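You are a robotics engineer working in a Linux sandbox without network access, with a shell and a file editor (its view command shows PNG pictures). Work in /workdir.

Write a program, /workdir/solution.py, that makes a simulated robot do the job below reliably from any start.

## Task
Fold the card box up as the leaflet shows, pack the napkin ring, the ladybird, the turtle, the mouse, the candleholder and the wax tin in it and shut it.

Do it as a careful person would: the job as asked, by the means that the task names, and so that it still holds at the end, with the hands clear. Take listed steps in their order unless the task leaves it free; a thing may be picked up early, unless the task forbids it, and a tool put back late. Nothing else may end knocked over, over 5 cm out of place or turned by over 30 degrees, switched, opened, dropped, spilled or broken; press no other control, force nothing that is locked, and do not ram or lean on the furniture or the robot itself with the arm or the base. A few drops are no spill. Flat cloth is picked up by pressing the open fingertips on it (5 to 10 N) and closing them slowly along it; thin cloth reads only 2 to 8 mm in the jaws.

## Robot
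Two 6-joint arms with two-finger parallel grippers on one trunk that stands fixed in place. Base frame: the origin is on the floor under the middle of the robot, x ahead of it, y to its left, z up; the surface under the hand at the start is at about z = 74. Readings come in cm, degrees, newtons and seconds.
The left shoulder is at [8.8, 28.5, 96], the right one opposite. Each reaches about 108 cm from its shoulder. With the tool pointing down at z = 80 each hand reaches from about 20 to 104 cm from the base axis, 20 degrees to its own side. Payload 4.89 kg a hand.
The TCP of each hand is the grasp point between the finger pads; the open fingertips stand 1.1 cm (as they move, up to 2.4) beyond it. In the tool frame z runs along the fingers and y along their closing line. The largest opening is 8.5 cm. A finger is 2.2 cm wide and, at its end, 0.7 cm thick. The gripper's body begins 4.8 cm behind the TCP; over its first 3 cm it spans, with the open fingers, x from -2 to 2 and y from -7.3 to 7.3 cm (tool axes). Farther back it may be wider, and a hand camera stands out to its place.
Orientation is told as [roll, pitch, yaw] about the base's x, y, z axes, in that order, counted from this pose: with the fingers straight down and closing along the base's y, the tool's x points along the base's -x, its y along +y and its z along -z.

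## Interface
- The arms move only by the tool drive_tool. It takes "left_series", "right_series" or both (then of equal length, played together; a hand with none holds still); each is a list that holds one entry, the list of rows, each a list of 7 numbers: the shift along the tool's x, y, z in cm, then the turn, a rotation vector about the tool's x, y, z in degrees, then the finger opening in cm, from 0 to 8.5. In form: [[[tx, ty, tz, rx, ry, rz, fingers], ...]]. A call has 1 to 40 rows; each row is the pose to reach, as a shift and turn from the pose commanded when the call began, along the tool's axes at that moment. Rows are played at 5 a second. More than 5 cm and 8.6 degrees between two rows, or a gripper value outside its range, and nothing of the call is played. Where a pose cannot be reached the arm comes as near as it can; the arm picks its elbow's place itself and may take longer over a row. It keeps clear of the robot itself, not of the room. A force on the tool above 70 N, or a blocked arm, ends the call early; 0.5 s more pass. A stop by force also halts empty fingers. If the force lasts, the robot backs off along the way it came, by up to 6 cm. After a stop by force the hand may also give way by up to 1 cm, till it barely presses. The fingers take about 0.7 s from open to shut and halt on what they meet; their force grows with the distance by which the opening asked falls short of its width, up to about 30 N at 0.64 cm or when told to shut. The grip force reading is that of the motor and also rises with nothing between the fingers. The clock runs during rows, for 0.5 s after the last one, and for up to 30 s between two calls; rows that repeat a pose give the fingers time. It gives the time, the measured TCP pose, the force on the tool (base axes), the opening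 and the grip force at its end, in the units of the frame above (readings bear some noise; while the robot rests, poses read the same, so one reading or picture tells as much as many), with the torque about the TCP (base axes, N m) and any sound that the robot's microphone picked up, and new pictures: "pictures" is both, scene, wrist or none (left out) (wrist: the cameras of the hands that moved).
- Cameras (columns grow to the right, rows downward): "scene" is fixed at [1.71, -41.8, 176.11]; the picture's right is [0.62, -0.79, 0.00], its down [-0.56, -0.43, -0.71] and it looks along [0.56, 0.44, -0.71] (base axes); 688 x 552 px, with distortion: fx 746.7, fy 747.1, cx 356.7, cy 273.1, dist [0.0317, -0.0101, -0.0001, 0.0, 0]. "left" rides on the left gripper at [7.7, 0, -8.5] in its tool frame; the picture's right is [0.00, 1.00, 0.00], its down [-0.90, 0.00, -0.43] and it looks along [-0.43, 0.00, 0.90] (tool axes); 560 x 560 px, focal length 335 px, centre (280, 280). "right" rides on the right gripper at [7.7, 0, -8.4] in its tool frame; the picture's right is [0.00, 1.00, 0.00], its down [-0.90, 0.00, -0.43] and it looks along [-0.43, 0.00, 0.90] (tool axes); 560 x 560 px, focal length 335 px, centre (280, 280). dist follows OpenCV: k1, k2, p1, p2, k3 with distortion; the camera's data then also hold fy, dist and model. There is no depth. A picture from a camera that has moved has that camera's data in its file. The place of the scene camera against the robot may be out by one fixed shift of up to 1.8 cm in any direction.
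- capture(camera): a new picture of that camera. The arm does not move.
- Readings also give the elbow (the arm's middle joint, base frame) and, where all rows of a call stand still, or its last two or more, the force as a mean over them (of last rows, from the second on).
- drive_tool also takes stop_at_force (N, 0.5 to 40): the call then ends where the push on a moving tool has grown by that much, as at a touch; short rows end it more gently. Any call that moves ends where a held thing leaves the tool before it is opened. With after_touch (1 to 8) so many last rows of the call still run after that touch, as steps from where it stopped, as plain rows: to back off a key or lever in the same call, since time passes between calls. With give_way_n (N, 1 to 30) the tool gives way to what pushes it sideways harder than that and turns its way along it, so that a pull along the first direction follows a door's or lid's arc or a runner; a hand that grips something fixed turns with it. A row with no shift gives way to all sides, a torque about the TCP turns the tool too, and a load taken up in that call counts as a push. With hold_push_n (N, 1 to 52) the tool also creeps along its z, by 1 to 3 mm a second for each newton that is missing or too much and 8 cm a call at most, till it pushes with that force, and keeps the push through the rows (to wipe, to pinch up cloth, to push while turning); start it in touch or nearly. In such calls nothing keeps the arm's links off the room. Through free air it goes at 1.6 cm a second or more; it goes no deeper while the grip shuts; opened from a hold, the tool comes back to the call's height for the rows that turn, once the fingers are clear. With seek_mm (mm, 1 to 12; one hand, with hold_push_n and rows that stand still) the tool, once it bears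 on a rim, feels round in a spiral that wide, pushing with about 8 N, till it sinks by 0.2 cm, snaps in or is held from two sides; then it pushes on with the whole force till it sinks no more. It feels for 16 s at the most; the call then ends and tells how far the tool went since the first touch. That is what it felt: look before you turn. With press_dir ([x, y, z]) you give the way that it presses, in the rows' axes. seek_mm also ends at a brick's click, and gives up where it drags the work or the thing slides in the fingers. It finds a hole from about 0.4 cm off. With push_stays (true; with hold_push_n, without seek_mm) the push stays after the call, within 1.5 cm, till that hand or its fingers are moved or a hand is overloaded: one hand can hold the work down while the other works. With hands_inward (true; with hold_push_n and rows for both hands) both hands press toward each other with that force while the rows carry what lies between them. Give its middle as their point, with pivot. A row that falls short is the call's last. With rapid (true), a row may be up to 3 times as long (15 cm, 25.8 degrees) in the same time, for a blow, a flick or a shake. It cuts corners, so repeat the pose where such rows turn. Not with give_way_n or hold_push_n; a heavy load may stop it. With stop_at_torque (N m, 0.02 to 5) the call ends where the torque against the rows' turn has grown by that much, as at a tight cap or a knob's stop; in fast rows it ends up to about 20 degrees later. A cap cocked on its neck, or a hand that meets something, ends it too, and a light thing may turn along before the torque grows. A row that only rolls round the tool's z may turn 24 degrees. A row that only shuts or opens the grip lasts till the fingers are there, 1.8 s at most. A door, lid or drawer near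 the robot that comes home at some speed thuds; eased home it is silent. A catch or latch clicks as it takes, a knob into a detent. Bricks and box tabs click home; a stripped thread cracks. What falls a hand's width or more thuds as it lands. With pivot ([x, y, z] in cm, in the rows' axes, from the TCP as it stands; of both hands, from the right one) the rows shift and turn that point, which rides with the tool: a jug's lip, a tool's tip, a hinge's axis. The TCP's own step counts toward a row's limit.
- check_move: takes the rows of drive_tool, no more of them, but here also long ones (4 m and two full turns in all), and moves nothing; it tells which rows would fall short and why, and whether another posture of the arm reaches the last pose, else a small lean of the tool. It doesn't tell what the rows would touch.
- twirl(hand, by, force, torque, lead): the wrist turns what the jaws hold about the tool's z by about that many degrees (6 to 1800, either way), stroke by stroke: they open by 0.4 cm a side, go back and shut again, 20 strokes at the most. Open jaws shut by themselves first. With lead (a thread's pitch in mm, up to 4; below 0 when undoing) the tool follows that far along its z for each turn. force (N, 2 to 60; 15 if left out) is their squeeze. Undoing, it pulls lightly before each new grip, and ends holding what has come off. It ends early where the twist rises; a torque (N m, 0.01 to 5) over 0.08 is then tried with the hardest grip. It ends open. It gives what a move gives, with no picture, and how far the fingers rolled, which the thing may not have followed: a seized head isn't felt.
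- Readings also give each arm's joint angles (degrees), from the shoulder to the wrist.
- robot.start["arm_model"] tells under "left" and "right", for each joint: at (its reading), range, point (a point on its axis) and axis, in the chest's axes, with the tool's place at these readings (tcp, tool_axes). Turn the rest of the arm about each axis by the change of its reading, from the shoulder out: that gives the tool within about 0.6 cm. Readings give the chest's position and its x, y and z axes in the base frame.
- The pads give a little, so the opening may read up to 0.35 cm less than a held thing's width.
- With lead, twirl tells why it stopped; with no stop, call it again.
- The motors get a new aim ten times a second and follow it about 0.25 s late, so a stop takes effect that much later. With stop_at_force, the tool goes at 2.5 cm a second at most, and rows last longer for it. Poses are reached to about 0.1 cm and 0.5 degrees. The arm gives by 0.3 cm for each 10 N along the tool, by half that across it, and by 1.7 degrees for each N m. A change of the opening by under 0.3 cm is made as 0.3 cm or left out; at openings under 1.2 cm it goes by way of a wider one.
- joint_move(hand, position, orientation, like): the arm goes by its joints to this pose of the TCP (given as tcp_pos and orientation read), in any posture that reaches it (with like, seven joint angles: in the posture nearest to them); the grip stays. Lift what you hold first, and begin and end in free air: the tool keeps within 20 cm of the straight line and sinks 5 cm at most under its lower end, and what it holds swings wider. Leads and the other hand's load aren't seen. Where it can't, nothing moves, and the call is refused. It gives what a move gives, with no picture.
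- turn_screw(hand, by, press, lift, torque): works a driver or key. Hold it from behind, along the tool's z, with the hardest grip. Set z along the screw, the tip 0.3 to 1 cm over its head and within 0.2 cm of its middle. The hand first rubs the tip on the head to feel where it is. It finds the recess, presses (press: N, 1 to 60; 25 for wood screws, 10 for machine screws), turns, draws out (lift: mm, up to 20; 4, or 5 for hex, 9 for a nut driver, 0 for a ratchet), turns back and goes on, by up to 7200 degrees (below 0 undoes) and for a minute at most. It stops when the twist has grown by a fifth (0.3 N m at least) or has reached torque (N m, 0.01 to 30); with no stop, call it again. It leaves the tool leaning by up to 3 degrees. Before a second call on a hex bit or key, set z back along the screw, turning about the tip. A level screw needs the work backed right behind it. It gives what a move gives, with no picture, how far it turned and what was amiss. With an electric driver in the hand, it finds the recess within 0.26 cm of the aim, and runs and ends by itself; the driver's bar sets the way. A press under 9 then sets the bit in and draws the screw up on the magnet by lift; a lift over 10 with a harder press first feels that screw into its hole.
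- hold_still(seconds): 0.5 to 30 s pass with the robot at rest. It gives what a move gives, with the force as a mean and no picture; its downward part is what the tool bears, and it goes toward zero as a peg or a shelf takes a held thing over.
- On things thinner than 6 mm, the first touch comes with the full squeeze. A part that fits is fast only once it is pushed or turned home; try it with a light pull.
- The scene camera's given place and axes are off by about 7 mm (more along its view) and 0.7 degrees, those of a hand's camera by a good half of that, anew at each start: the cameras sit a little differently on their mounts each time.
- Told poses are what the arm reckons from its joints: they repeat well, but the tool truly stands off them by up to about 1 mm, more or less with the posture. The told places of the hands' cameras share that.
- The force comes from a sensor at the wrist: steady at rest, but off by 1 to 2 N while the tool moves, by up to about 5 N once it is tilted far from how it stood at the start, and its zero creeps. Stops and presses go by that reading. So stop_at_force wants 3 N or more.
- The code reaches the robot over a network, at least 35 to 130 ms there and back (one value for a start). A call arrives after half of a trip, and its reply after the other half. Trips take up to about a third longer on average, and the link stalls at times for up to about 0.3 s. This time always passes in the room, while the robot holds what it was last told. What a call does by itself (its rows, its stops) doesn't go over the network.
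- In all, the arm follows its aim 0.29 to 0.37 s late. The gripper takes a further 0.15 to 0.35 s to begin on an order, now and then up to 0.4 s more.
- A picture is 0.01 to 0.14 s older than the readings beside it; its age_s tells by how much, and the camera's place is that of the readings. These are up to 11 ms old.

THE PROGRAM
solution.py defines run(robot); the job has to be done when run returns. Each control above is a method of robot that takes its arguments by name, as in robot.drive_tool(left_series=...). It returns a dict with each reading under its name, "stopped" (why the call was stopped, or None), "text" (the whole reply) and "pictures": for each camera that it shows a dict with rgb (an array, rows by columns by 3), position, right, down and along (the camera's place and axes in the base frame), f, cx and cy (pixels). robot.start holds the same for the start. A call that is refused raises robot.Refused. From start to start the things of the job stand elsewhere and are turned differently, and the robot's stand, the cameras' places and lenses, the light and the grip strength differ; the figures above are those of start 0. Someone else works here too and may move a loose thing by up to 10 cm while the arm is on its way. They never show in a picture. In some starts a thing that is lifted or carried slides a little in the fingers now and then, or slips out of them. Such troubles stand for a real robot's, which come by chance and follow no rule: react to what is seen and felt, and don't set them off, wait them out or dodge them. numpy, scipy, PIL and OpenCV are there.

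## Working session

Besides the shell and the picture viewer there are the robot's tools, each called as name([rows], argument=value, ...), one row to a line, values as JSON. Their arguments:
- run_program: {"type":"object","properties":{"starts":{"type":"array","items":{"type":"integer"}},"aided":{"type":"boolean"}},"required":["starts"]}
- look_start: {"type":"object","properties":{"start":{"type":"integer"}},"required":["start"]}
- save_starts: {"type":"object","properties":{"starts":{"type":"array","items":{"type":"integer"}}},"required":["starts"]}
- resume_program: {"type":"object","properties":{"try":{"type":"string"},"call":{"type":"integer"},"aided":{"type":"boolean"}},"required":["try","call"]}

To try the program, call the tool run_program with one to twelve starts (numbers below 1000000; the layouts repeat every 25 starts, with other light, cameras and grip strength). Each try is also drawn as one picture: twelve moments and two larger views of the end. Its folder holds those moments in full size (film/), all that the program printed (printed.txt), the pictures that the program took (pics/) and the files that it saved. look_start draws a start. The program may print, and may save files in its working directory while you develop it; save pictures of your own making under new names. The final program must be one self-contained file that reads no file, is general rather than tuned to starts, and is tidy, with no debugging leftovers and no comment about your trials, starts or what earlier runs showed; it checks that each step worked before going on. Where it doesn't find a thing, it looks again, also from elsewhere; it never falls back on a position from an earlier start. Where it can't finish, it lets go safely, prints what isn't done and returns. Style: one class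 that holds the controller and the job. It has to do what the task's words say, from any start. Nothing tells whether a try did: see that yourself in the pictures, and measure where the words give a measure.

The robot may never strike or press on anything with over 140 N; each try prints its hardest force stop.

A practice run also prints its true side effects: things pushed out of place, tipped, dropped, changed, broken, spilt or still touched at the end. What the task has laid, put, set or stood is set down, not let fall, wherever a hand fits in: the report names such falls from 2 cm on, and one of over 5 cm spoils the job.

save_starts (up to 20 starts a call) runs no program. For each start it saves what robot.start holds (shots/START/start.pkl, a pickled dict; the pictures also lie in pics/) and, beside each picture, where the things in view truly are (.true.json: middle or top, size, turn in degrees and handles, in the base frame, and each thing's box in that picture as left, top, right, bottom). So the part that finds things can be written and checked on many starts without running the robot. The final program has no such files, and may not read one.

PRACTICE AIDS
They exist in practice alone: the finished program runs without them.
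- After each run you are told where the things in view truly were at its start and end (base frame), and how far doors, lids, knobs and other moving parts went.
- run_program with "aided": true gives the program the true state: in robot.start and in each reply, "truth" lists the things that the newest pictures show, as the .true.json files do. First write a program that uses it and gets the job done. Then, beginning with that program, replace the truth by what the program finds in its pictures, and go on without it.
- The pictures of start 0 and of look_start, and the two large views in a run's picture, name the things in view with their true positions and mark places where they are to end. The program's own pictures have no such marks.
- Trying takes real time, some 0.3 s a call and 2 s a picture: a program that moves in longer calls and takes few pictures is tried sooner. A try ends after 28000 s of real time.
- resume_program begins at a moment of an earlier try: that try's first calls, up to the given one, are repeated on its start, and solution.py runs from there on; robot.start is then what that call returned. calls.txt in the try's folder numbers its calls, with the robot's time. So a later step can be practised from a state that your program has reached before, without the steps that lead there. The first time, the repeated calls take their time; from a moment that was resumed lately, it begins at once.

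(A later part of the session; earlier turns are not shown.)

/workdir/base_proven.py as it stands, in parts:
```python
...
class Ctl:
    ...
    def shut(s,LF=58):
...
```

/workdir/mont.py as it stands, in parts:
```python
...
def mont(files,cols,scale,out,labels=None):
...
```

run_program(starts=[100,101,102,103,104,105,106,107,108,109,110,111], aided=false)

```text
start 100: the program ran to its end; ended at 1070 s after 497 calls; force stops 0; side effects: none; picture: runs/061_start100/film.png
truly, at the start (base frame, cm): card box middle [83.7, 30.4, 74.1], turned 18.0 degrees; napkin ring middle [65.7, 8.3, 75.0], turned 157.0 degrees; card box inside top [83.7, 30.6, 74.3], turned 18.0 degrees; ladybird middle [99.0, -4.1, 74.9], turned 5.0 degrees; turtle middle [71.8, -3.1, 74.9], turned 63.0 degrees; mouse middle [88.8, -19.3, 75.0], turned -171.0 degrees; candleholder middle [63.7, -16.0, 75.0], turned -150.0 degrees; wax tin middle [64.2, -3.3, 74.9], turned 175.0 degrees; card box left back ear middle [69.3, 37.3, 74.1], turned to 0.0 degrees (shut 90.0, open 0.0); card box left side middle [72.7, 26.8, 74.1], turned to 0.0 degrees (shut 90.0, open 0.0); card box back wall middle [80.3, 40.9, 74.1], turned to -0.0 degrees (shut 90.0, open 0.0); card box left lid wing middle [66.8, 48.0, 74.1], turned to 0.0 degrees (shut 90.0, open 0.0); card box left front ear middle [76.2, 16.1, 74.1], turned to -0.0 degrees (shut 90.0, open 0.0); card box lid middle [77.0, 50.9, 74.1], turned to 0.0 degrees (shut 90.0, open 0.0); card box front wall middle [87.1, 19.9, 74.1], turned to -0.0 degrees (shut 90.0, open 0.0); card box right back ear middle [91.3, 44.5, 74.1], turned to 0.0 degrees (shut 90.0, open 0.0)
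truly, at the end (base frame, cm): card box middle [69.0, 12.6, 74.1], turned 0.0 degrees; tray middle [74.0, -24.5, 75.2], turned -90.0 degrees; card box left back ear middle [62.5, 21.0, 76.6], turned to 89.4 degrees (shut 90.0, open 0.0); card box back wall middle [69.0, 21.4, 76.6], turned to 87.3 degrees (shut 90.0, open 0.0)
truly, parts that move: card box left back ear turns from 90 (shut) to 0 (open) degrees: 0 at the start, -73.9 to 159.6 on the way, 89.4 at the end; card box left side turns from 90 (shut) to 0 (open) degrees: 0 at the start, 0 to 159.4 on the way, 89.9 at the end; card box back wall turns from 90 (shut) to 0 (open) degrees: -0 at the start, -0.2 to 90.5 on the way, 87.3 at the end; card box left lid wing turns from 90 (shut) to 0 (open) degrees: 0 at the start, 0 to 160.7 on the way, 92.9 at the end; card box left front ear turns from 90 (shut) to 0 (open) degrees: -0 at the start, -73.9 to 156 on the way, 89.6 at the end; card box lid turns from 90 (shut) to 0 (open) degrees: 0 at the start, -0.3 to 92.6 on the way, 92.6 at the end; card box front wall turns from 90 (shut) to 0 (open) degrees: -0 at the start, -0.1 to 90.5 on the way, 89.4 at the end; card box right back ear turns from 90 (shut) to 0 (open) degrees: 0 at the start, -68 to 154.6 on the way, 89.4 at the end
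Trying to pack the mouse: the mouse is not properly in the fingers.
The box is packed and shut.

start 101: the program ran to its end; ended at 983 s after 435 calls; force stops 0; side effects: none; picture: runs/061_start101/film.png
truly, at the start (base frame, cm): card box middle [79.7, 4.7, 74.1], turned -25.0 degrees; napkin ring middle [79.5, -23.4, 75.0], turned 107.0 degrees; card box inside top [79.8, 4.9, 74.3], turned -25.0 degrees; ladybird middle [65.8, -19.0, 74.9], turned 178.0 degrees; turtle middle [88.8, -23.0, 74.9], turned 168.0 degrees; mouse middle [61.5, -25.9, 75.0], turned 140.0 degrees; candleholder middle [82.1, -33.8, 75.0], turned -10.0 degrees; wax tin middle [72.1, -34.3, 74.9], turned 76.0 degrees; card box left side middle [69.2, 9.6, 74.1], turned to 0.0 degrees (shut 90.0, open 0.0); card box left back ear middle [73.9, 19.6, 74.1], turned to 0.0 degrees (shut 90.0, open 0.0); tray middle [74.0, -44.5, 75.2], turned -90.0 degrees; card box left front ear middle [64.5, -0.6, 74.1], turned to -0.0 degrees (shut 90.0, open 0.0); card box left lid wing middle [79.4, 29.1, 74.1], turned to 0.0 degrees (shut 90.0, open 0.0); card box back wall middle [84.4, 14.8, 74.1], turned to -0.0 degrees (shut 90.0, open 0.0); card box front wall middle [75.1, -5.3, 74.1], turned to -0.0 degrees (shut 90.0, open 0.0); card box lid middle [88.8, 24.3, 74.1], turned to 0.0 degrees (shut 90.0, open 0.0)
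truly, at the end (base frame, cm): tray middle [74.0, -44.5, 75.2], turned -90.0 degrees; card box wall top middle [69.2, 1.7, 79.0], turned to 83.5 degrees (shut 90.0, open 0.0); card box back wall middle [69.4, 18.8, 76.6], turned to 87.3 degrees (shut 90.0, open 0.0); card box front wall middle [69.2, 1.3, 76.6], turned to 89.4 degrees (shut 90.0, open 0.0)
truly, parts that move: card box left side turns from 90 (shut) to 0 (open) degrees: 0 at the start, 0 to 158.4 on the way, 90.3 at the end; card box left back ear turns from 90 (shut) to 0 (open) degrees: 0 at the start, -70.5 to 159.3 on the way, 89.4 at the end; card box left front ear turns from 90 (shut) to 0 (open) degrees: -0 at the start, -70.5 to 157.5 on the way, 89.6 at the end; card box left lid wing turns from 90 (shut) to 0 (open) degrees: 0 at the start, 0 to 159.5 on the way, 92.1 at the end; card box back wall turns from 90 (shut) to 0 (open) degrees: -0 at the start, -0.2 to 90.5 on the way, 87.3 at the end; card box front wall turns from 90 (shut) to 0 (open) degrees: -0 at the start, -0.1 to 90.6 on the way, 89.4 at the end; card box lid turns from 90 (shut) to 0 (open) degrees: 0 at the start, -0.5 to 92.6 on the way, 92.6 at the end; card box right front ear turns from 90 (shut) to 0 (open) degrees: -0 at the start, -68.1 to 154.3 on the way, 89.6 at the end
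The box is packed and shut.

start 102: the program ran to its end; ended at 979 s after 445 calls; force stops 0; side effects: none; picture: runs/061_start102/film.png
truly, at the start (base frame, cm): card box middle [80.5, 22.3, 74.1], turned 0.0 degrees; napkin ring middle [62.5, -16.6, 75.0], turned -166.0 degrees; card box inside top [80.5, 22.5, 74.3], turned 0.0 degrees; ladybird middle [86.3, -20.9, 74.9], turned 113.0 degrees; turtle middle [94.6, -19.6, 74.9], turned 41.0 degrees; mouse middle [88.0, -6.6, 75.0], turned -83.0 degrees; candleholder middle [98.0, -5.0, 75.0], turned -10.0 degrees; wax tin middle [78.8, -4.2, 74.9], turned 121.0 degrees; card box left side middle [69.0, 22.4, 74.1], turned to 0.0 degrees (shut 90.0, open 0.0); card box left front ear middle [68.9, 11.2, 74.1], turned to -0.0 degrees (shut 90.0, open 0.0); card box left back ear middle [69.1, 33.4, 74.1], turned to 0.0 degrees (shut 90.0, open 0.0); tray middle [74.0, -29.5, 75.2], turned -90.0 degrees; card box front wall middle [80.5, 11.2, 74.1], turned to -0.0 degrees (shut 90.0, open 0.0); card box back wall middle [80.6, 33.4, 74.1], turned to -0.0 degrees (shut 90.0, open 0.0); card box wall top middle [80.4, 8.5, 74.1], turned to -0.0 degrees (shut 90.0, open 0.0); card box inner wall middle [80.4, 5.8, 74.1], turned to 0.0 degrees (shut 90.0, open 0.0)
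truly, at the end (base frame, cm): tray middle [74.0, -29.5, 75.2], turned -90.0 degrees; card box back wall middle [69.2, 20.6, 76.6], turned to 87.3 degrees (shut 90.0, open 0.0)
truly, parts that move: card box left side turns from 90 (shut) to 0 (open) degrees: 0 at the start, 0 to 158.6 on the way, 89.9 at the end; card box left front ear turns from 90 (shut) to 0 (open) degrees: -0 at the start, -71.2 to 157.6 on the way, 89.6 at the end; card box left back ear turns from 90 (shut) to 0 (open) degrees: 0 at the start, -71.2 to 161.4 on the way, 89.4 at the end; card box front wall turns from 90 (shut) to 0 (open) degrees: -0 at the start, -0.1 to 90.5 on the way, 89.4 at the end; card box back wall turns from 90 (shut) to 0 (open) degrees: -0 at the start, -0.2 to 90.6 on the way, 87.3 at the end; card box wall top turns from 90 (shut) to 0 (open) degrees: -0 at the start, -0.2 to 98.1 on the way, 84.9 at the end; card box inner wall turns from 90 (shut) to 0 (open) degrees: 0 at the start, 0 to 108.4 on the way, 94.2 at the end; card box right side turns from 90 (shut) to 0 (open) degrees: 0 at the start, 0 to 157.4 on the way, 89.7 at the end
The box is packed and shut.

start 103: the program ran to its end; ended at 1000 s after 439 calls; force stops 0; side effects: none; picture: runs/061_start103/film.png
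truly, at the start (base frame, cm): card box middle [75.4, 12.0, 74.1], turned -6.0 degrees; napkin ring middle [67.6, -28.9, 75.0], turned 23.0 degrees; card box inside top [75.4, 12.2, 74.3], turned -6.0 degrees; ladybird middle [64.8, -10.8, 74.9], turned -47.0 degrees; turtle middle [84.8, -27.3, 74.9], turned -127.0 degrees; mouse middle [85.8, -11.8, 75.0], turned 107.0 degrees; candleholder middle [74.7, -22.1, 75.0], turned 144.0 degrees; wax tin middle [73.9, -13.2, 74.9], turned -23.0 degrees; tray middle [74.0, -39.5, 75.2], turned -90.0 degrees; card box left back ear middle [65.0, 24.1, 74.1], turned to 0.0 degrees (shut 90.0, open 0.0); card box left side middle [63.9, 13.2, 74.1], turned to 0.0 degrees (shut 90.0, open 0.0); card box left lid wing middle [67.0, 34.9, 74.1], turned to 0.0 degrees (shut 90.0, open 0.0); card box back wall middle [76.4, 23.1, 74.1], turned to -0.0 degrees (shut 90.0, open 0.0); card box left front ear middle [62.8, 2.0, 74.1], turned to -0.0 degrees (shut 90.0, open 0.0); card box lid middle [77.5, 33.6, 74.1], turned to 0.0 degrees (shut 90.0, open 0.0); card box front wall middle [74.3, 1.0, 74.1], turned to -0.0 degrees (shut 90.0, open 0.0)
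truly, at the end (base frame, cm): tray middle [74.0, -39.5, 75.2], turned -90.0 degrees; card box left back ear middle [62.9, 23.2, 76.6], turned to 89.4 degrees (shut 90.0, open 0.0); card box back wall middle [69.3, 23.5, 76.6], turned to 87.3 degrees (shut 90.0, open 0.0)
truly, parts that move: card box left back ear turns from 90 (shut) to 0 (open) degrees: 0 at the start, -73.8 to 160.4 on the way, 89.4 at the end; card box left side turns from 90 (shut) to 0 (open) degrees: 0 at the start, -0.2 to 159.4 on the way, 89.9 at the end; card box left lid wing turns from 90 (shut) to 0 (open) degrees: 0 at the start, 0 to 159.9 on the way, 92.3 at the end; card box back wall turns from 90 (shut) to 0 (open) degrees: -0 at the start, -0.2 to 90.6 on the way, 87.3 at the end; card box left front ear turns from 90 (shut) to 0 (open) degrees: -0 at the start, -73.9 to 154.7 on the way, 89.6 at the end; card box lid turns from 90 (shut) to 0 (open) degrees: 0 at the start, -0.3 to 92.6 on the way, 92.6 at the end; card box front wall turns from 90 (shut) to 0 (open) degrees: -0 at the start, -0.1 to 90.5 on the way, 89.4 at the end; card box right back ear turns from 90 (shut) to 0 (open) degrees: 0 at the start, -63.3 to 150.2 on the way, 89.4 at the end
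Trying to pack the mouse: stopped in row 6 (right hand): the held thing left the tool; the commanded pose is now the measured one.
The box is packed and shut.

start 104: the program ran to its end; ended at 1040 s after 475 calls; force stops 0; side effects: none; picture: runs/061_start104/film.png
truly, at the start (base frame, cm): card box middle [78.3, 2.2, 74.1], turned 27.0 degrees; napkin ring middle [84.6, -28.7, 75.0], turned 150.0 degrees; card box inside top [78.2, 2.4, 74.3], turned 27.0 degrees; ladybird middle [63.5, -27.0, 74.9], turned -180.0 degrees; turtle middle [64.9, -19.4, 74.9], turned 33.0 degrees; mouse middle [98.0, -22.0, 75.0], turned -124.0 degrees; candleholder middle [72.7, -27.4, 75.0], turned 31.0 degrees; wax tin middle [85.6, -40.0, 74.9], turned 178.0 degrees; card box left back ear middle [63.0, 6.7, 74.1], turned to 0.0 degrees (shut 90.0, open 0.0); card box left lid wing middle [58.9, 16.9, 74.1], turned to 0.0 degrees (shut 90.0, open 0.0); card box left side middle [68.0, -3.1, 74.1], turned to 0.0 degrees (shut 90.0, open 0.0); card box lid middle [68.4, 21.5, 74.1], turned to 0.0 degrees (shut 90.0, open 0.0); card box back wall middle [73.2, 12.1, 74.1], turned to -0.0 degrees (shut 90.0, open 0.0); card box lid flap middle [63.8, 30.4, 74.1], turned to 0.0 degrees (shut 90.0, open 0.0); card box left front ear middle [73.2, -13.1, 74.1], turned to -0.0 degrees (shut 90.0, open 0.0); card box right lid wing middle [77.6, 26.6, 74.1], turned to 0.0 degrees (shut 90.0, open 0.0)
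truly, at the end (base frame, cm): tray middle [74.0, -44.5, 75.2], turned -90.0 degrees; card box wall top middle [69.3, 1.0, 79.0], turned to 81.9 degrees (shut 90.0, open 0.0); card box front wall middle [69.3, 0.7, 76.6], turned to 89.5 degrees (shut 90.0, open 0.0); card box inner wall middle [69.3, 1.4, 76.7], turned to 97.1 degrees (shut 90.0, open 0.0); card box lid flap middle [69.3, 1.8, 77.0], turned to 87.0 degrees (shut 90.0, open 0.0); card box back wall middle [68.9, 18.1, 76.6], turned to 87.3 degrees (shut 90.0, open 0.0)
truly, parts that move: card box left back ear turns from 90 (shut) to 0 (open) degrees: 0 at the start, -69 to 161 on the way, 89.4 at the end; card box left lid wing turns from 90 (shut) to 0 (open) degrees: 0 at the start, 0 to 155.3 on the way, 89.4 at the end; card box left side turns from 90 (shut) to 0 (open) degrees: 0 at the start, 0 to 157.9 on the way, 90 at the end; card box lid turns from 90 (shut) to 0 (open) degrees: 0 at the start, -0.4 to 92.6 on the way, 92.6 at the end; card box back wall turns from 90 (shut) to 0 (open) degrees: -0 at the start, -0.2 to 90.6 on the way, 87.3 at the end; card box lid flap turns from 90 (shut) to 0 (open) degrees: 0 at the start, -0.1 to 101.8 on the way, 87 at the end; card box left front ear turns from 90 (shut) to 0 (open) degrees: -0 at the start, -69.1 to 156.6 on the way, 89.6 at the end; card box right lid wing turns from 90 (shut) to 0 (open) degrees: 0 at the start, 0 to 156.8 on the way, 90.2 at the end
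Trying to pack the candleholder: the candleholder is not properly in the fingers.
The box is packed and shut.

start 105: the program ran to its end; ended at 1012 s after 480 calls; force stops 0; side effects: none; picture: runs/061_start105/film.png
truly, at the start (base frame, cm): card box middle [80.0, 23.5, 74.1], turned -12.0 degrees; napkin ring middle [93.0, -9.9, 75.0], turned 135.0 degrees; card box inside top [80.0, 23.7, 74.3], turned -12.0 degrees; ladybird middle [89.5, -1.9, 74.9], turned 158.0 degrees; turtle middle [96.9, 0.9, 74.9], turned -90.0 degrees; mouse middle [65.2, -7.9, 75.0], turned 25.0 degrees; candleholder middle [75.8, -8.8, 75.0], turned -146.0 degrees; wax tin middle [84.1, -13.9, 74.9], turned -166.0 degrees; card box left back ear middle [71.0, 36.7, 74.1], turned to 0.0 degrees (shut 90.0, open 0.0); card box left side middle [68.7, 25.9, 74.1], turned to 0.0 degrees (shut 90.0, open 0.0); card box left lid wing middle [74.2, 47.2, 74.1], turned to 0.0 degrees (shut 90.0, open 0.0); card box back wall middle [82.3, 34.4, 74.1], turned to -0.0 degrees (shut 90.0, open 0.0); card box lid middle [84.5, 44.7, 74.1], turned to 0.0 degrees (shut 90.0, open 0.0); card box left front ear middle [66.4, 14.9, 74.1], turned to -0.0 degrees (shut 90.0, open 0.0); card box front wall middle [77.7, 12.7, 74.1], turned to -0.0 degrees (shut 90.0, open 0.0); card box lid flap middle [86.6, 54.6, 74.1], turned to 0.0 degrees (shut 90.0, open 0.0)
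truly, at the end (base frame, cm): tray middle [74.0, -24.5, 75.2], turned -90.0 degrees; card box wall top middle [68.9, 1.6, 79.0], turned to 84.3 degrees (shut 90.0, open 0.0); card box back wall middle [69.0, 18.8, 76.6], turned to 87.4 degrees (shut 90.0, open 0.0); card box front wall middle [68.9, 1.3, 76.6], turned to 89.4 degrees (shut 90.0, open 0.0)
truly, parts that move: card box left back ear turns from 90 (shut) to 0 (open) degrees: 0 at the start, -73.2 to 155.9 on the way, 89.4 at the end; card box left side turns from 90 (shut) to 0 (open) degrees: 0 at the start, -0.1 to 159.2 on the way, 89.8 at the end; card box left lid wing turns from 90 (shut) to 0 (open) degrees: 0 at the start, 0 to 159.8 on the way, 92.2 at the end; card box back wall turns from 90 (shut) to 0 (open) degrees: -0 at the start, -0.2 to 90.5 on the way, 87.4 at the end; card box lid turns from 90 (shut) to 0 (open) degrees: 0 at the start, -0.3 to 92.7 on the way, 92.7 at the end; card box left front ear turns from 90 (shut) to 0 (open) degrees: -0 at the start, -73.2 to 156.5 on the way, 89.6 at the end; card box front wall turns from 90 (shut) to 0 (open) degrees: -0 at the start, -0.1 to 90.5 on the way, 89.4 at the end; card box lid flap turns from 90 (shut) to 0 (open) degrees: 0 at the start, 0 to 103.6 on the way, 86.9 at the end
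The box is packed and shut.

start 106: the program ran to its end; ended at 990 s after 448 calls; force stops 0; side effects: none; picture: runs/061_start106/film.png
truly, at the start (base frame, cm): card box middle [76.0, 8.3, 74.1], turned -33.0 degrees; napkin ring middle [86.5, -30.4, 75.0], turned 167.0 degrees; card box inside top [76.1, 8.4, 74.3], turned -33.0 degrees; ladybird middle [73.4, -29.0, 74.9], turned -148.0 degrees; turtle middle [79.3, -16.9, 74.9], turned -32.0 degrees; mouse middle [66.9, -19.3, 75.0], turned -38.0 degrees; candleholder middle [87.4, -19.8, 75.0], turned -2.0 degrees; wax tin middle [97.0, -23.5, 74.9], turned 81.0 degrees; card box left front ear middle [60.2, 5.2, 74.1], turned to -0.0 degrees (shut 90.0, open 0.0); card box left side middle [66.4, 14.6, 74.1], turned to 0.0 degrees (shut 90.0, open 0.0); card box front wall middle [69.9, -1.0, 74.1], turned to -0.0 degrees (shut 90.0, open 0.0); card box wall top middle [68.4, -3.3, 74.1], turned to -0.0 degrees (shut 90.0, open 0.0); card box inner wall middle [66.9, -5.5, 74.1], turned to 0.0 degrees (shut 90.0, open 0.0); card box left back ear middle [72.5, 23.8, 74.1], turned to 0.0 degrees (shut 90.0, open 0.0); card box back wall middle [82.1, 17.5, 74.1], turned to -0.0 degrees (shut 90.0, open 0.0); card box right front ear middle [79.5, -7.5, 74.1], turned to -0.0 degrees (shut 90.0, open 0.0)
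truly, at the end (base frame, cm): tray middle [74.0, -44.5, 75.2], turned -90.0 degrees; card box wall top middle [68.8, 1.5, 79.0], turned to 84.2 degrees (shut 90.0, open 0.0); card box front wall middle [68.8, 1.2, 76.6], turned to 89.4 degrees (shut 90.0, open 0.0); card box back wall middle [69.3, 18.6, 76.6], turned to 87.4 degrees (shut 90.0, open 0.0); card box inner wall middle [68.9, 1.9, 76.7], turned to 94.9 degrees (shut 90.0, open 0.0)
truly, parts that move: card box left front ear turns from 90 (shut) to 0 (open) degrees: -0 at the start, -71.7 to 155.1 on the way, 89.6 at the end; card box left side turns from 90 (shut) to 0 (open) degrees: 0 at the start, -0.1 to 158.7 on the way, 89.8 at the end; card box front wall turns from 90 (shut) to 0 (open) degrees: -0 at the start, -0.2 to 90.5 on the way, 89.4 at the end; card box wall top turns from 90 (shut) to 0 (open) degrees: -0 at the start, -0.1 to 98 on the way, 84.2 at the end; card box inner wall turns from 90 (shut) to 0 (open) degrees: 0 at the start, 0 to 108.2 on the way, 94.9 at the end; card box left back ear turns from 90 (shut) to 0 (open) degrees: 0 at the start, -71.6 to 161 on the way, 89.4 at the end; card box back wall turns from 90 (shut) to 0 (open) degrees: -0 at the start, -0.2 to 90.6 on the way, 87.4 at the end; card box right front ear turns from 90 (shut) to 0 (open) degrees: -0 at the start, -68.2 to 155.8 on the way, 89.6 at the end
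The box is packed and shut.

start 107: the program ran to its end; ended at 1028 s after 459 calls; force stops 0; side effects: none; picture: runs/061_start107/film.png
truly, at the start (base frame, cm): card box middle [80.9, 9.4, 74.1], turned -1.0 degrees; napkin ring middle [73.3, -15.4, 75.0], turned 8.0 degrees; card box inside top [80.9, 9.6, 74.3], turned -1.0 degrees; ladybird middle [64.4, -9.2, 74.9], turned 125.0 degrees; turtle middle [96.8, -20.7, 74.9], turned -125.0 degrees; mouse middle [96.3, -9.7, 75.0], turned 128.0 degrees; candleholder middle [85.3, -22.3, 75.0], turned -90.0 degrees; wax tin middle [68.7, -28.6, 74.9], turned 85.0 degrees; tray middle [74.0, -39.5, 75.2], turned -90.0 degrees; card box left side middle [69.3, 9.6, 74.1], turned to 0.0 degrees (shut 90.0, open 0.0); card box left back ear middle [69.5, 20.6, 74.1], turned to 0.0 degrees (shut 90.0, open 0.0); card box left front ear middle [69.1, -1.6, 74.1], turned to -0.0 degrees (shut 90.0, open 0.0); card box left lid wing middle [70.6, 31.5, 74.1], turned to 0.0 degrees (shut 90.0, open 0.0); card box back wall middle [81.0, 20.5, 74.1], turned to -0.0 degrees (shut 90.0, open 0.0); card box front wall middle [80.7, -1.6, 74.1], turned to -0.0 degrees (shut 90.0, open 0.0); card box wall top middle [80.7, -4.4, 74.1], turned to -0.0 degrees (shut 90.0, open 0.0)
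truly, at the end (base frame, cm): tray middle [74.0, -39.5, 75.2], turned -90.0 degrees; card box back wall middle [69.5, 24.5, 76.6], turned to 87.3 degrees (shut 90.0, open 0.0)
truly, parts that move: card box left side turns from 90 (shut) to 0 (open) degrees: 0 at the start, -0.1 to 159.2 on the way, 89.9 at the end; card box left back ear turns from 90 (shut) to 0 (open) degrees: 0 at the start, -73.2 to 156.9 on the way, 89.4 at the end; card box left front ear turns from 90 (shut) to 0 (open) degrees: -0 at the start, -73.3 to 155.4 on the way, 89.6 at the end; card box left lid wing turns from 90 (shut) to 0 (open) degrees: 0 at the start, 0 to 160.5 on the way, 92.6 at the end; card box back wall turns from 90 (shut) to 0 (open) degrees: -0 at the start, -0.2 to 90.5 on the way, 87.3 at the end; card box front wall turns from 90 (shut) to 0 (open) degrees: -0 at the start, -0.1 to 90.5 on the way, 89.4 at the end; card box wall top turns from 90 (shut) to 0 (open) degrees: -0 at the start, -0.2 to 98.2 on the way, 82.2 at the end; card box lid turns from 90 (shut) to 0 (open) degrees: 0 at the start, -0.3 to 92.6 on the way, 92.6 at the end
The box is packed and shut.

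start 108: the program ran to its end; ended at 928 s after 415 calls; force stops 0; side effects: none; picture: runs/061_start108/film.png
truly, at the start (base frame, cm): card box middle [76.4, 15.9, 74.1], turned 13.0 degrees; napkin ring middle [65.4, -31.5, 75.0], turned 14.0 degrees; card box inside top [76.3, 16.1, 74.3], turned 13.0 degrees; ladybird middle [78.7, -12.2, 74.9], turned -34.0 degrees; turtle middle [83.0, -20.5, 74.9], turned -39.0 degrees; mouse middle [89.1, -10.4, 75.0], turned -139.0 degrees; candleholder middle [65.9, -18.9, 75.0], turned 68.0 degrees; wax tin middle [92.6, -23.2, 74.9], turned -120.0 degrees; card box left back ear middle [62.7, 24.1, 74.1], turned to 0.0 degrees (shut 90.0, open 0.0); card box left side middle [65.1, 13.4, 74.1], turned to 0.0 degrees (shut 90.0, open 0.0); card box left lid wing middle [61.2, 35.0, 74.1], turned to 0.0 degrees (shut 90.0, open 0.0); card box back wall middle [73.9, 26.7, 74.1], turned to -0.0 degrees (shut 90.0, open 0.0); tray middle [74.0, -39.5, 75.2], turned -90.0 degrees; card box left front ear middle [67.6, 2.4, 74.1], turned to -0.0 degrees (shut 90.0, open 0.0); card box lid middle [71.5, 37.0, 74.1], turned to 0.0 degrees (shut 90.0, open 0.0); card box lid flap middle [69.3, 46.9, 74.1], turned to 0.0 degrees (shut 90.0, open 0.0)
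truly, at the end (base frame, cm): tray middle [74.0, -39.5, 75.2], turned -90.0 degrees; card box back wall middle [70.4, 20.9, 76.6], turned to 87.3 degrees (shut 90.0, open 0.0)
truly, parts that move: card box left back ear turns from 90 (shut) to 0 (open) degrees: 0 at the start, -72.7 to 155.3 on the way, 89.4 at the end; card box left side turns from 90 (shut) to 0 (open) degrees: 0 at the start, 0 to 159.1 on the way, 90.2 at the end; card box left lid wing turns from 90 (shut) to 0 (open) degrees: 0 at the start, 0 to 158 on the way, 91.4 at the end; card box back wall turns from 90 (shut) to 0 (open) degrees: -0 at the start, -0.2 to 90.5 on the way, 87.3 at the end; card box left front ear turns from 90 (shut) to 0 (open) degrees: -0 at the start, -72.7 to 155.7 on the way, 89.6 at the end; card box lid turns from 90 (shut) to 0 (open) degrees: 0 at the start, -0.5 to 92.5 on the way, 92.5 at the end; card box lid flap turns from 90 (shut) to 0 (open) degrees: 0 at the start, 0 to 101.8 on the way, 87.1 at the end; card box right back ear turns from 90 (shut) to 0 (open) degrees: 0 at the start, -59.4 to 155.6 on the way, 89.4 at the end
The box is packed and shut.

start 109: the program ran to its end; ended at 1120 s after 506 calls; force stops 0; side effects: none; picture: runs/061_start109/film.png
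truly, at the start (base frame, cm): card box middle [81.4, 22.5, 74.1], turned 49.0 degrees; napkin ring middle [64.3, 0.4, 75.0], turned 57.0 degrees; card box inside top [81.3, 22.7, 74.3], turned 49.0 degrees; ladybird middle [68.8, -18.0, 74.9], turned -57.0 degrees; turtle middle [85.3, -19.6, 74.9], turned -150.0 degrees; mouse middle [89.0, -10.5, 75.0], turned 83.0 degrees; candleholder middle [95.8, -4.1, 75.0], turned -172.0 degrees; wax tin middle [86.6, -28.7, 74.9], turned -74.0 degrees; tray middle [74.0, -34.5, 75.2], turned -90.0 degrees; card box left back ear middle [65.5, 21.2, 74.1], turned to 0.0 degrees (shut 90.0, open 0.0); card box left side middle [73.8, 13.9, 74.1], turned to 0.0 degrees (shut 90.0, open 0.0); card box left lid wing middle [58.0, 29.1, 74.1], turned to 0.0 degrees (shut 90.0, open 0.0); card box back wall middle [73.1, 29.9, 74.1], turned to -0.0 degrees (shut 90.0, open 0.0); card box lid middle [65.2, 36.9, 74.1], turned to -0.0 degrees (shut 90.0, open 0.0); card box left front ear middle [82.2, 6.4, 74.1], turned to -0.0 degrees (shut 90.0, open 0.0); card box lid flap middle [57.6, 43.5, 74.1], turned to 0.0 degrees (shut 90.0, open 0.0)
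truly, at the end (base frame, cm): tray middle [74.0, -34.5, 75.2], turned -90.0 degrees; card box back wall middle [69.0, 24.4, 76.6], turned to 87.3 degrees (shut 90.0, open 0.0)
truly, parts that move: card box left back ear turns from 90 (shut) to 0 (open) degrees: 0 at the start, -73.6 to 159.1 on the way, 89.4 at the end; card box left side turns from 90 (shut) to 0 (open) degrees: 0 at the start, -0.2 to 159.4 on the way, 90.4 at the end; card box left lid wing turns from 90 (shut) to 0 (open) degrees: 0 at the start, -0.1 to 159.6 on the way, 92.1 at the end; card box back wall turns from 90 (shut) to 0 (open) degrees: -0 at the start, -0.2 to 90.5 on the way, 87.3 at the end; card box lid turns from 90 (shut) to 0 (open) degrees: -0 at the start, -0.3 to 92.6 on the way, 92.6 at the end; card box left front ear turns from 90 (shut) to 0 (open) degrees: -0 at the start, -73.7 to 156 on the way, 89.6 at the end; card box lid flap turns from 90 (shut) to 0 (open) degrees: 0 at the start, 0 to 104.9 on the way, 87 at the end; card box right side turns from 90 (shut) to 0 (open) degrees: 0 at the start, 0 to 157.7 on the way, 90.4 at the end
Trying to pack the mouse: stopped in row 8 (right hand): the held thing left the tool; the commanded pose is now the measured one.
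The box is packed and shut.

start 110: the program ran to its end; ended at 936 s after 432 calls; force stops 0; side effects: none; picture: runs/061_start110/film.png
truly, at the start (base frame, cm): card box middle [81.3, 6.1, 74.1], turned 14.0 degrees; napkin ring middle [64.3, -28.9, 75.0], turned 46.0 degrees; card box inside top [81.3, 6.2, 74.3], turned 14.0 degrees; ladybird middle [84.4, -34.8, 74.9], turned 175.0 degrees; turtle middle [94.4, -24.5, 74.9], turned 103.0 degrees; mouse middle [79.6, -22.4, 75.0], turned 117.0 degrees; candleholder middle [67.6, -19.8, 75.0], turned -64.0 degrees; wax tin middle [76.3, -33.6, 74.9], turned 38.0 degrees; card box left side middle [70.1, 3.3, 74.1], turned to 0.0 degrees (shut 90.0, open 0.0); card box left back ear middle [67.4, 14.0, 74.1], turned to 0.0 degrees (shut 90.0, open 0.0); card box left front ear middle [72.8, -7.6, 74.1], turned to -0.0 degrees (shut 90.0, open 0.0); card box back wall middle [78.6, 16.8, 74.1], turned to -0.0 degrees (shut 90.0, open 0.0); card box left lid wing middle [65.8, 24.8, 74.1], turned to 0.0 degrees (shut 90.0, open 0.0); card box front wall middle [83.9, -4.7, 74.1], turned to -0.0 degrees (shut 90.0, open 0.0); tray middle [74.0, -44.5, 75.2], turned -90.0 degrees; card box lid middle [76.1, 27.1, 74.1], turned to 0.0 degrees (shut 90.0, open 0.0)
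truly, at the end (base frame, cm): tray middle [74.0, -44.5, 75.2], turned -90.0 degrees; card box wall top middle [69.3, 1.1, 79.0], turned to 83.6 degrees (shut 90.0, open 0.0); card box front wall middle [69.4, 0.8, 76.6], turned to 89.4 degrees (shut 90.0, open 0.0); card box inner wall middle [69.3, 1.5, 76.7], turned to 95.5 degrees (shut 90.0, open 0.0); card box lid flap middle [69.3, 1.9, 77.0], turned to 86.9 degrees (shut 90.0, open 0.0); card box back wall middle [69.0, 18.2, 76.6], turned to 87.3 degrees (shut 90.0, open 0.0)
truly, parts that move: card box left side turns from 90 (shut) to 0 (open) degrees: 0 at the start, -0.1 to 159 on the way, 89.8 at the end; card box left back ear turns from 90 (shut) to 0 (open) degrees: 0 at the start, -72.4 to 158.9 on the way, 89.4 at the end; card box left front ear turns from 90 (shut) to 0 (open) degrees: -0 at the start, -72.5 to 157.1 on the way, 89.6 at the end; card box back wall turns from 90 (shut) to 0 (open) degrees: -0 at the start, -0.2 to 90.5 on the way, 87.3 at the end; card box left lid wing turns from 90 (shut) to 0 (open) degrees: 0 at the start, 0 to 158.6 on the way, 91.6 at the end; card box front wall turns from 90 (shut) to 0 (open) degrees: -0 at the start, -0.1 to 90.5 on the way, 89.4 at the end; card box lid turns from 90 (shut) to 0 (open) degrees: 0 at the start, -0.4 to 92.7 on the way, 92.7 at the end; card box right lid wing turns from 90 (shut) to 0 (open) degrees: 0 at the start, 0 to 155.2 on the way, 89.6 at the end
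The box is packed and shut.

start 111: the program ran to its end; ended at 1206 s after 544 calls; force stops 0; side effects: none; picture: runs/061_start111/film.png
truly, at the start (base frame, cm): card box middle [79.3, 1.0, 74.1], turned -15.0 degrees; napkin ring middle [90.7, -37.5, 75.0], turned -153.0 degrees; card box inside top [79.3, 1.2, 74.3], turned -15.0 degrees; ladybird middle [102.0, -22.3, 74.9], turned -14.0 degrees; turtle middle [99.5, -31.1, 74.9], turned 175.0 degrees; mouse middle [77.9, -33.5, 75.0], turned -77.0 degrees; candleholder middle [93.0, -21.2, 75.0], turned -26.0 degrees; wax tin middle [84.0, -23.3, 74.9], turned -82.0 degrees; card box left side middle [68.1, 4.1, 74.1], turned to 0.0 degrees (shut 90.0, open 0.0); card box left back ear middle [71.0, 14.7, 74.1], turned to 0.0 degrees (shut 90.0, open 0.0); tray middle [79.0, -44.5, 75.2], turned -90.0 degrees; card box left front ear middle [65.2, -6.8, 74.1], turned to -0.0 degrees (shut 90.0, open 0.0); card box back wall middle [82.2, 11.7, 74.1], turned to -0.0 degrees (shut 90.0, open 0.0); card box left lid wing middle [74.8, 25.0, 74.1], turned to 0.0 degrees (shut 90.0, open 0.0); card box front wall middle [76.4, -9.7, 74.1], turned to -0.0 degrees (shut 90.0, open 0.0); card box wall top middle [75.7, -12.3, 74.1], turned to -0.0 degrees (shut 90.0, open 0.0)
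truly, at the end (base frame, cm): tray middle [79.0, -44.5, 75.2], turned -90.0 degrees; card box wall top middle [73.9, 1.6, 79.0], turned to 85.0 degrees (shut 90.0, open 0.0)
truly, parts that move: card box left side turns from 90 (shut) to 0 (open) degrees: 0 at the start, 0 to 157.8 on the way, 90.1 at the end; card box left back ear turns from 90 (shut) to 0 (open) degrees: 0 at the start, -68.5 to 157.6 on the way, 89.4 at the end; card box left front ear turns from 90 (shut) to 0 (open) degrees: -0 at the start, -68.6 to 156.5 on the way, 89.6 at the end; card box back wall turns from 90 (shut) to 0 (open) degrees: -0 at the start, -0.2 to 90.5 on the way, 87.4 at the end; card box left lid wing turns from 90 (shut) to 0 (open) degrees: 0 at the start, 0 to 157.9 on the way, 91.2 at the end; card box front wall turns from 90 (shut) to 0 (open) degrees: -0 at the start, -0.1 to 90.6 on the way, 89.4 at the end; card box wall top turns from 90 (shut) to 0 (open) degrees: -0 at the start, -0.1 to 97.8 on the way, 85 at the end; card box lid turns from 90 (shut) to 0 (open) degrees: 0 at the start, -1 to 92.7 on the way, 92.7 at the end
Trying to stand the near wing up: the near wing stands at only -0 degrees.
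Trying to stand the near wing up: the near wing stands at only -0 degrees.
Trying to pack the napkin ring: stopped in row 40 (right hand): the held thing left the tool; the commanded pose is now the measured one.
The box is packed and shut.
```

```bash
cd /workdir; ls runs/061_start100 runs/061_start100/film; ls runs/061_start100/pics | tail -14; cat mont.py; tail -5 runs/061_start100/calls.txt | cut -c1-200
```

```text
runs/061_start100:
calls.txt
film
film.png
pics
printed.txt
solution.py

runs/061_start100/film:
00_0s.png
01_41s.png
02_80s.png
03_116s.png
04_165s.png
05_238s.png
06_375s.png
07_521s.png
08_684s.png
09_799s.png
10_937s.png
11_1070s.png
493_right.json
493_right.png
497_right.json
497_right.png
508_right.json
508_right.png
511_right.json
511_right.png
518_left.json
518_left.png
541_left.json
541_left.png
545_right.json
545_right.png
import sys,cv2,numpy as np
def mont(files,cols,scale,out,labels=None):
    ims=[cv2.imread(f) if isinstance(f,str) else f for f in files]
    ims=[cv2.resize(i,None,fx=scale,fy=scale,interpolation=cv2.INTER_AREA if scale<1 else cv2.INTER_CUBIC) for i in ims]
    h=max(i.shape[0] for i in ims);w=max(i.shape[1] for i in ims)
    rows=(len(ims)+cols-1)//cols
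    M=np.zeros((rows*h,cols*w,3),np.uint8)
    for k,i in enumerate(ims):
        r,c=divmod(k,cols);M[r*h:r*h+i.shape[0],c*w:c*w+i.shape[1]]=i
        cv2.putText(M,str(labels[k] if labels else k),(c*w+5,r*h+18),0,0.6,(0,255,255),2)
    cv2.imwrite(out,M)
if __name__=='__main__':
    mont(sys.argv[4:],int(sys.argv[2]),float(sys.argv[3]),sys.argv[1],[f.split('/')[-1][:-4] for f in sys.argv[4:]])
493 1060.8 s drive_tool
494 1062.3 s drive_tool
495 1063.5 s drive_tool
496 1065.6 s drive_tool
497 1069.5 s drive_tool
```

View /workdir/runs/061_start111/film.png

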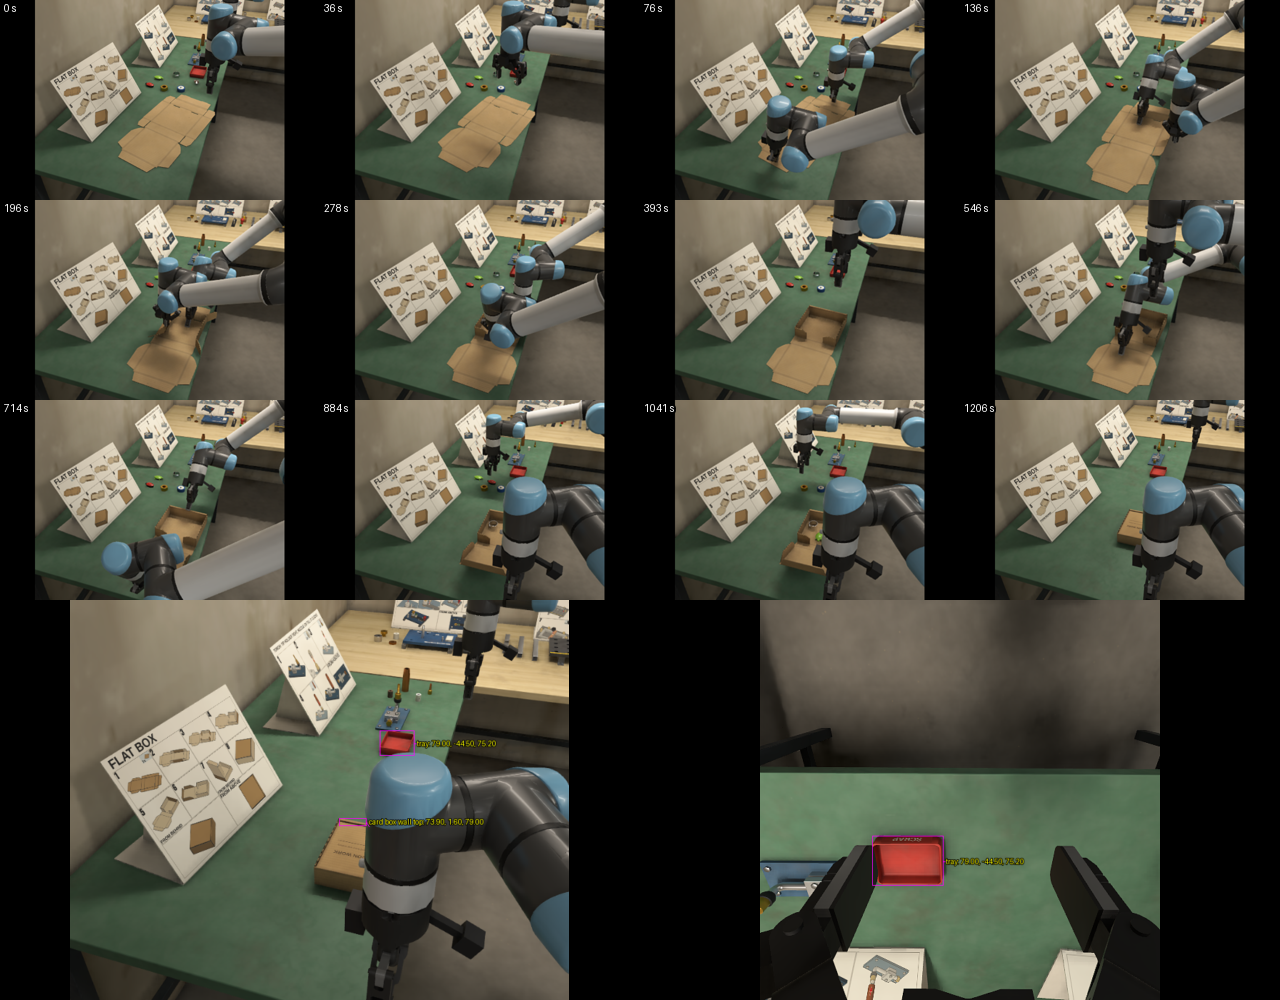

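```bash
cd /workdir && cat > chk.py <<'E'
import sys,glob,cv2
from mont import mont
ds=sorted(glob.glob('runs/%s_*'%sys.argv[1])); A=[];B=[];lab=[]
for d in ds:
    p=sorted(glob.glob(d+'/pics/*.png'),key=lambda f:int(f.split('/')[-1].split('_')[0]))
    A.append(cv2.imread(p[-4])[40:400,100:460]); B.append(cv2.imread(p[-2])[:420,70:490]); lab.append(d.split('start')[1])
mont(A,4,1.0,'v/contents.png',lab); mont(B,4,0.86,'v/shut.png',lab)
E
python3 chk.py 061
```

```text
(no output)
```

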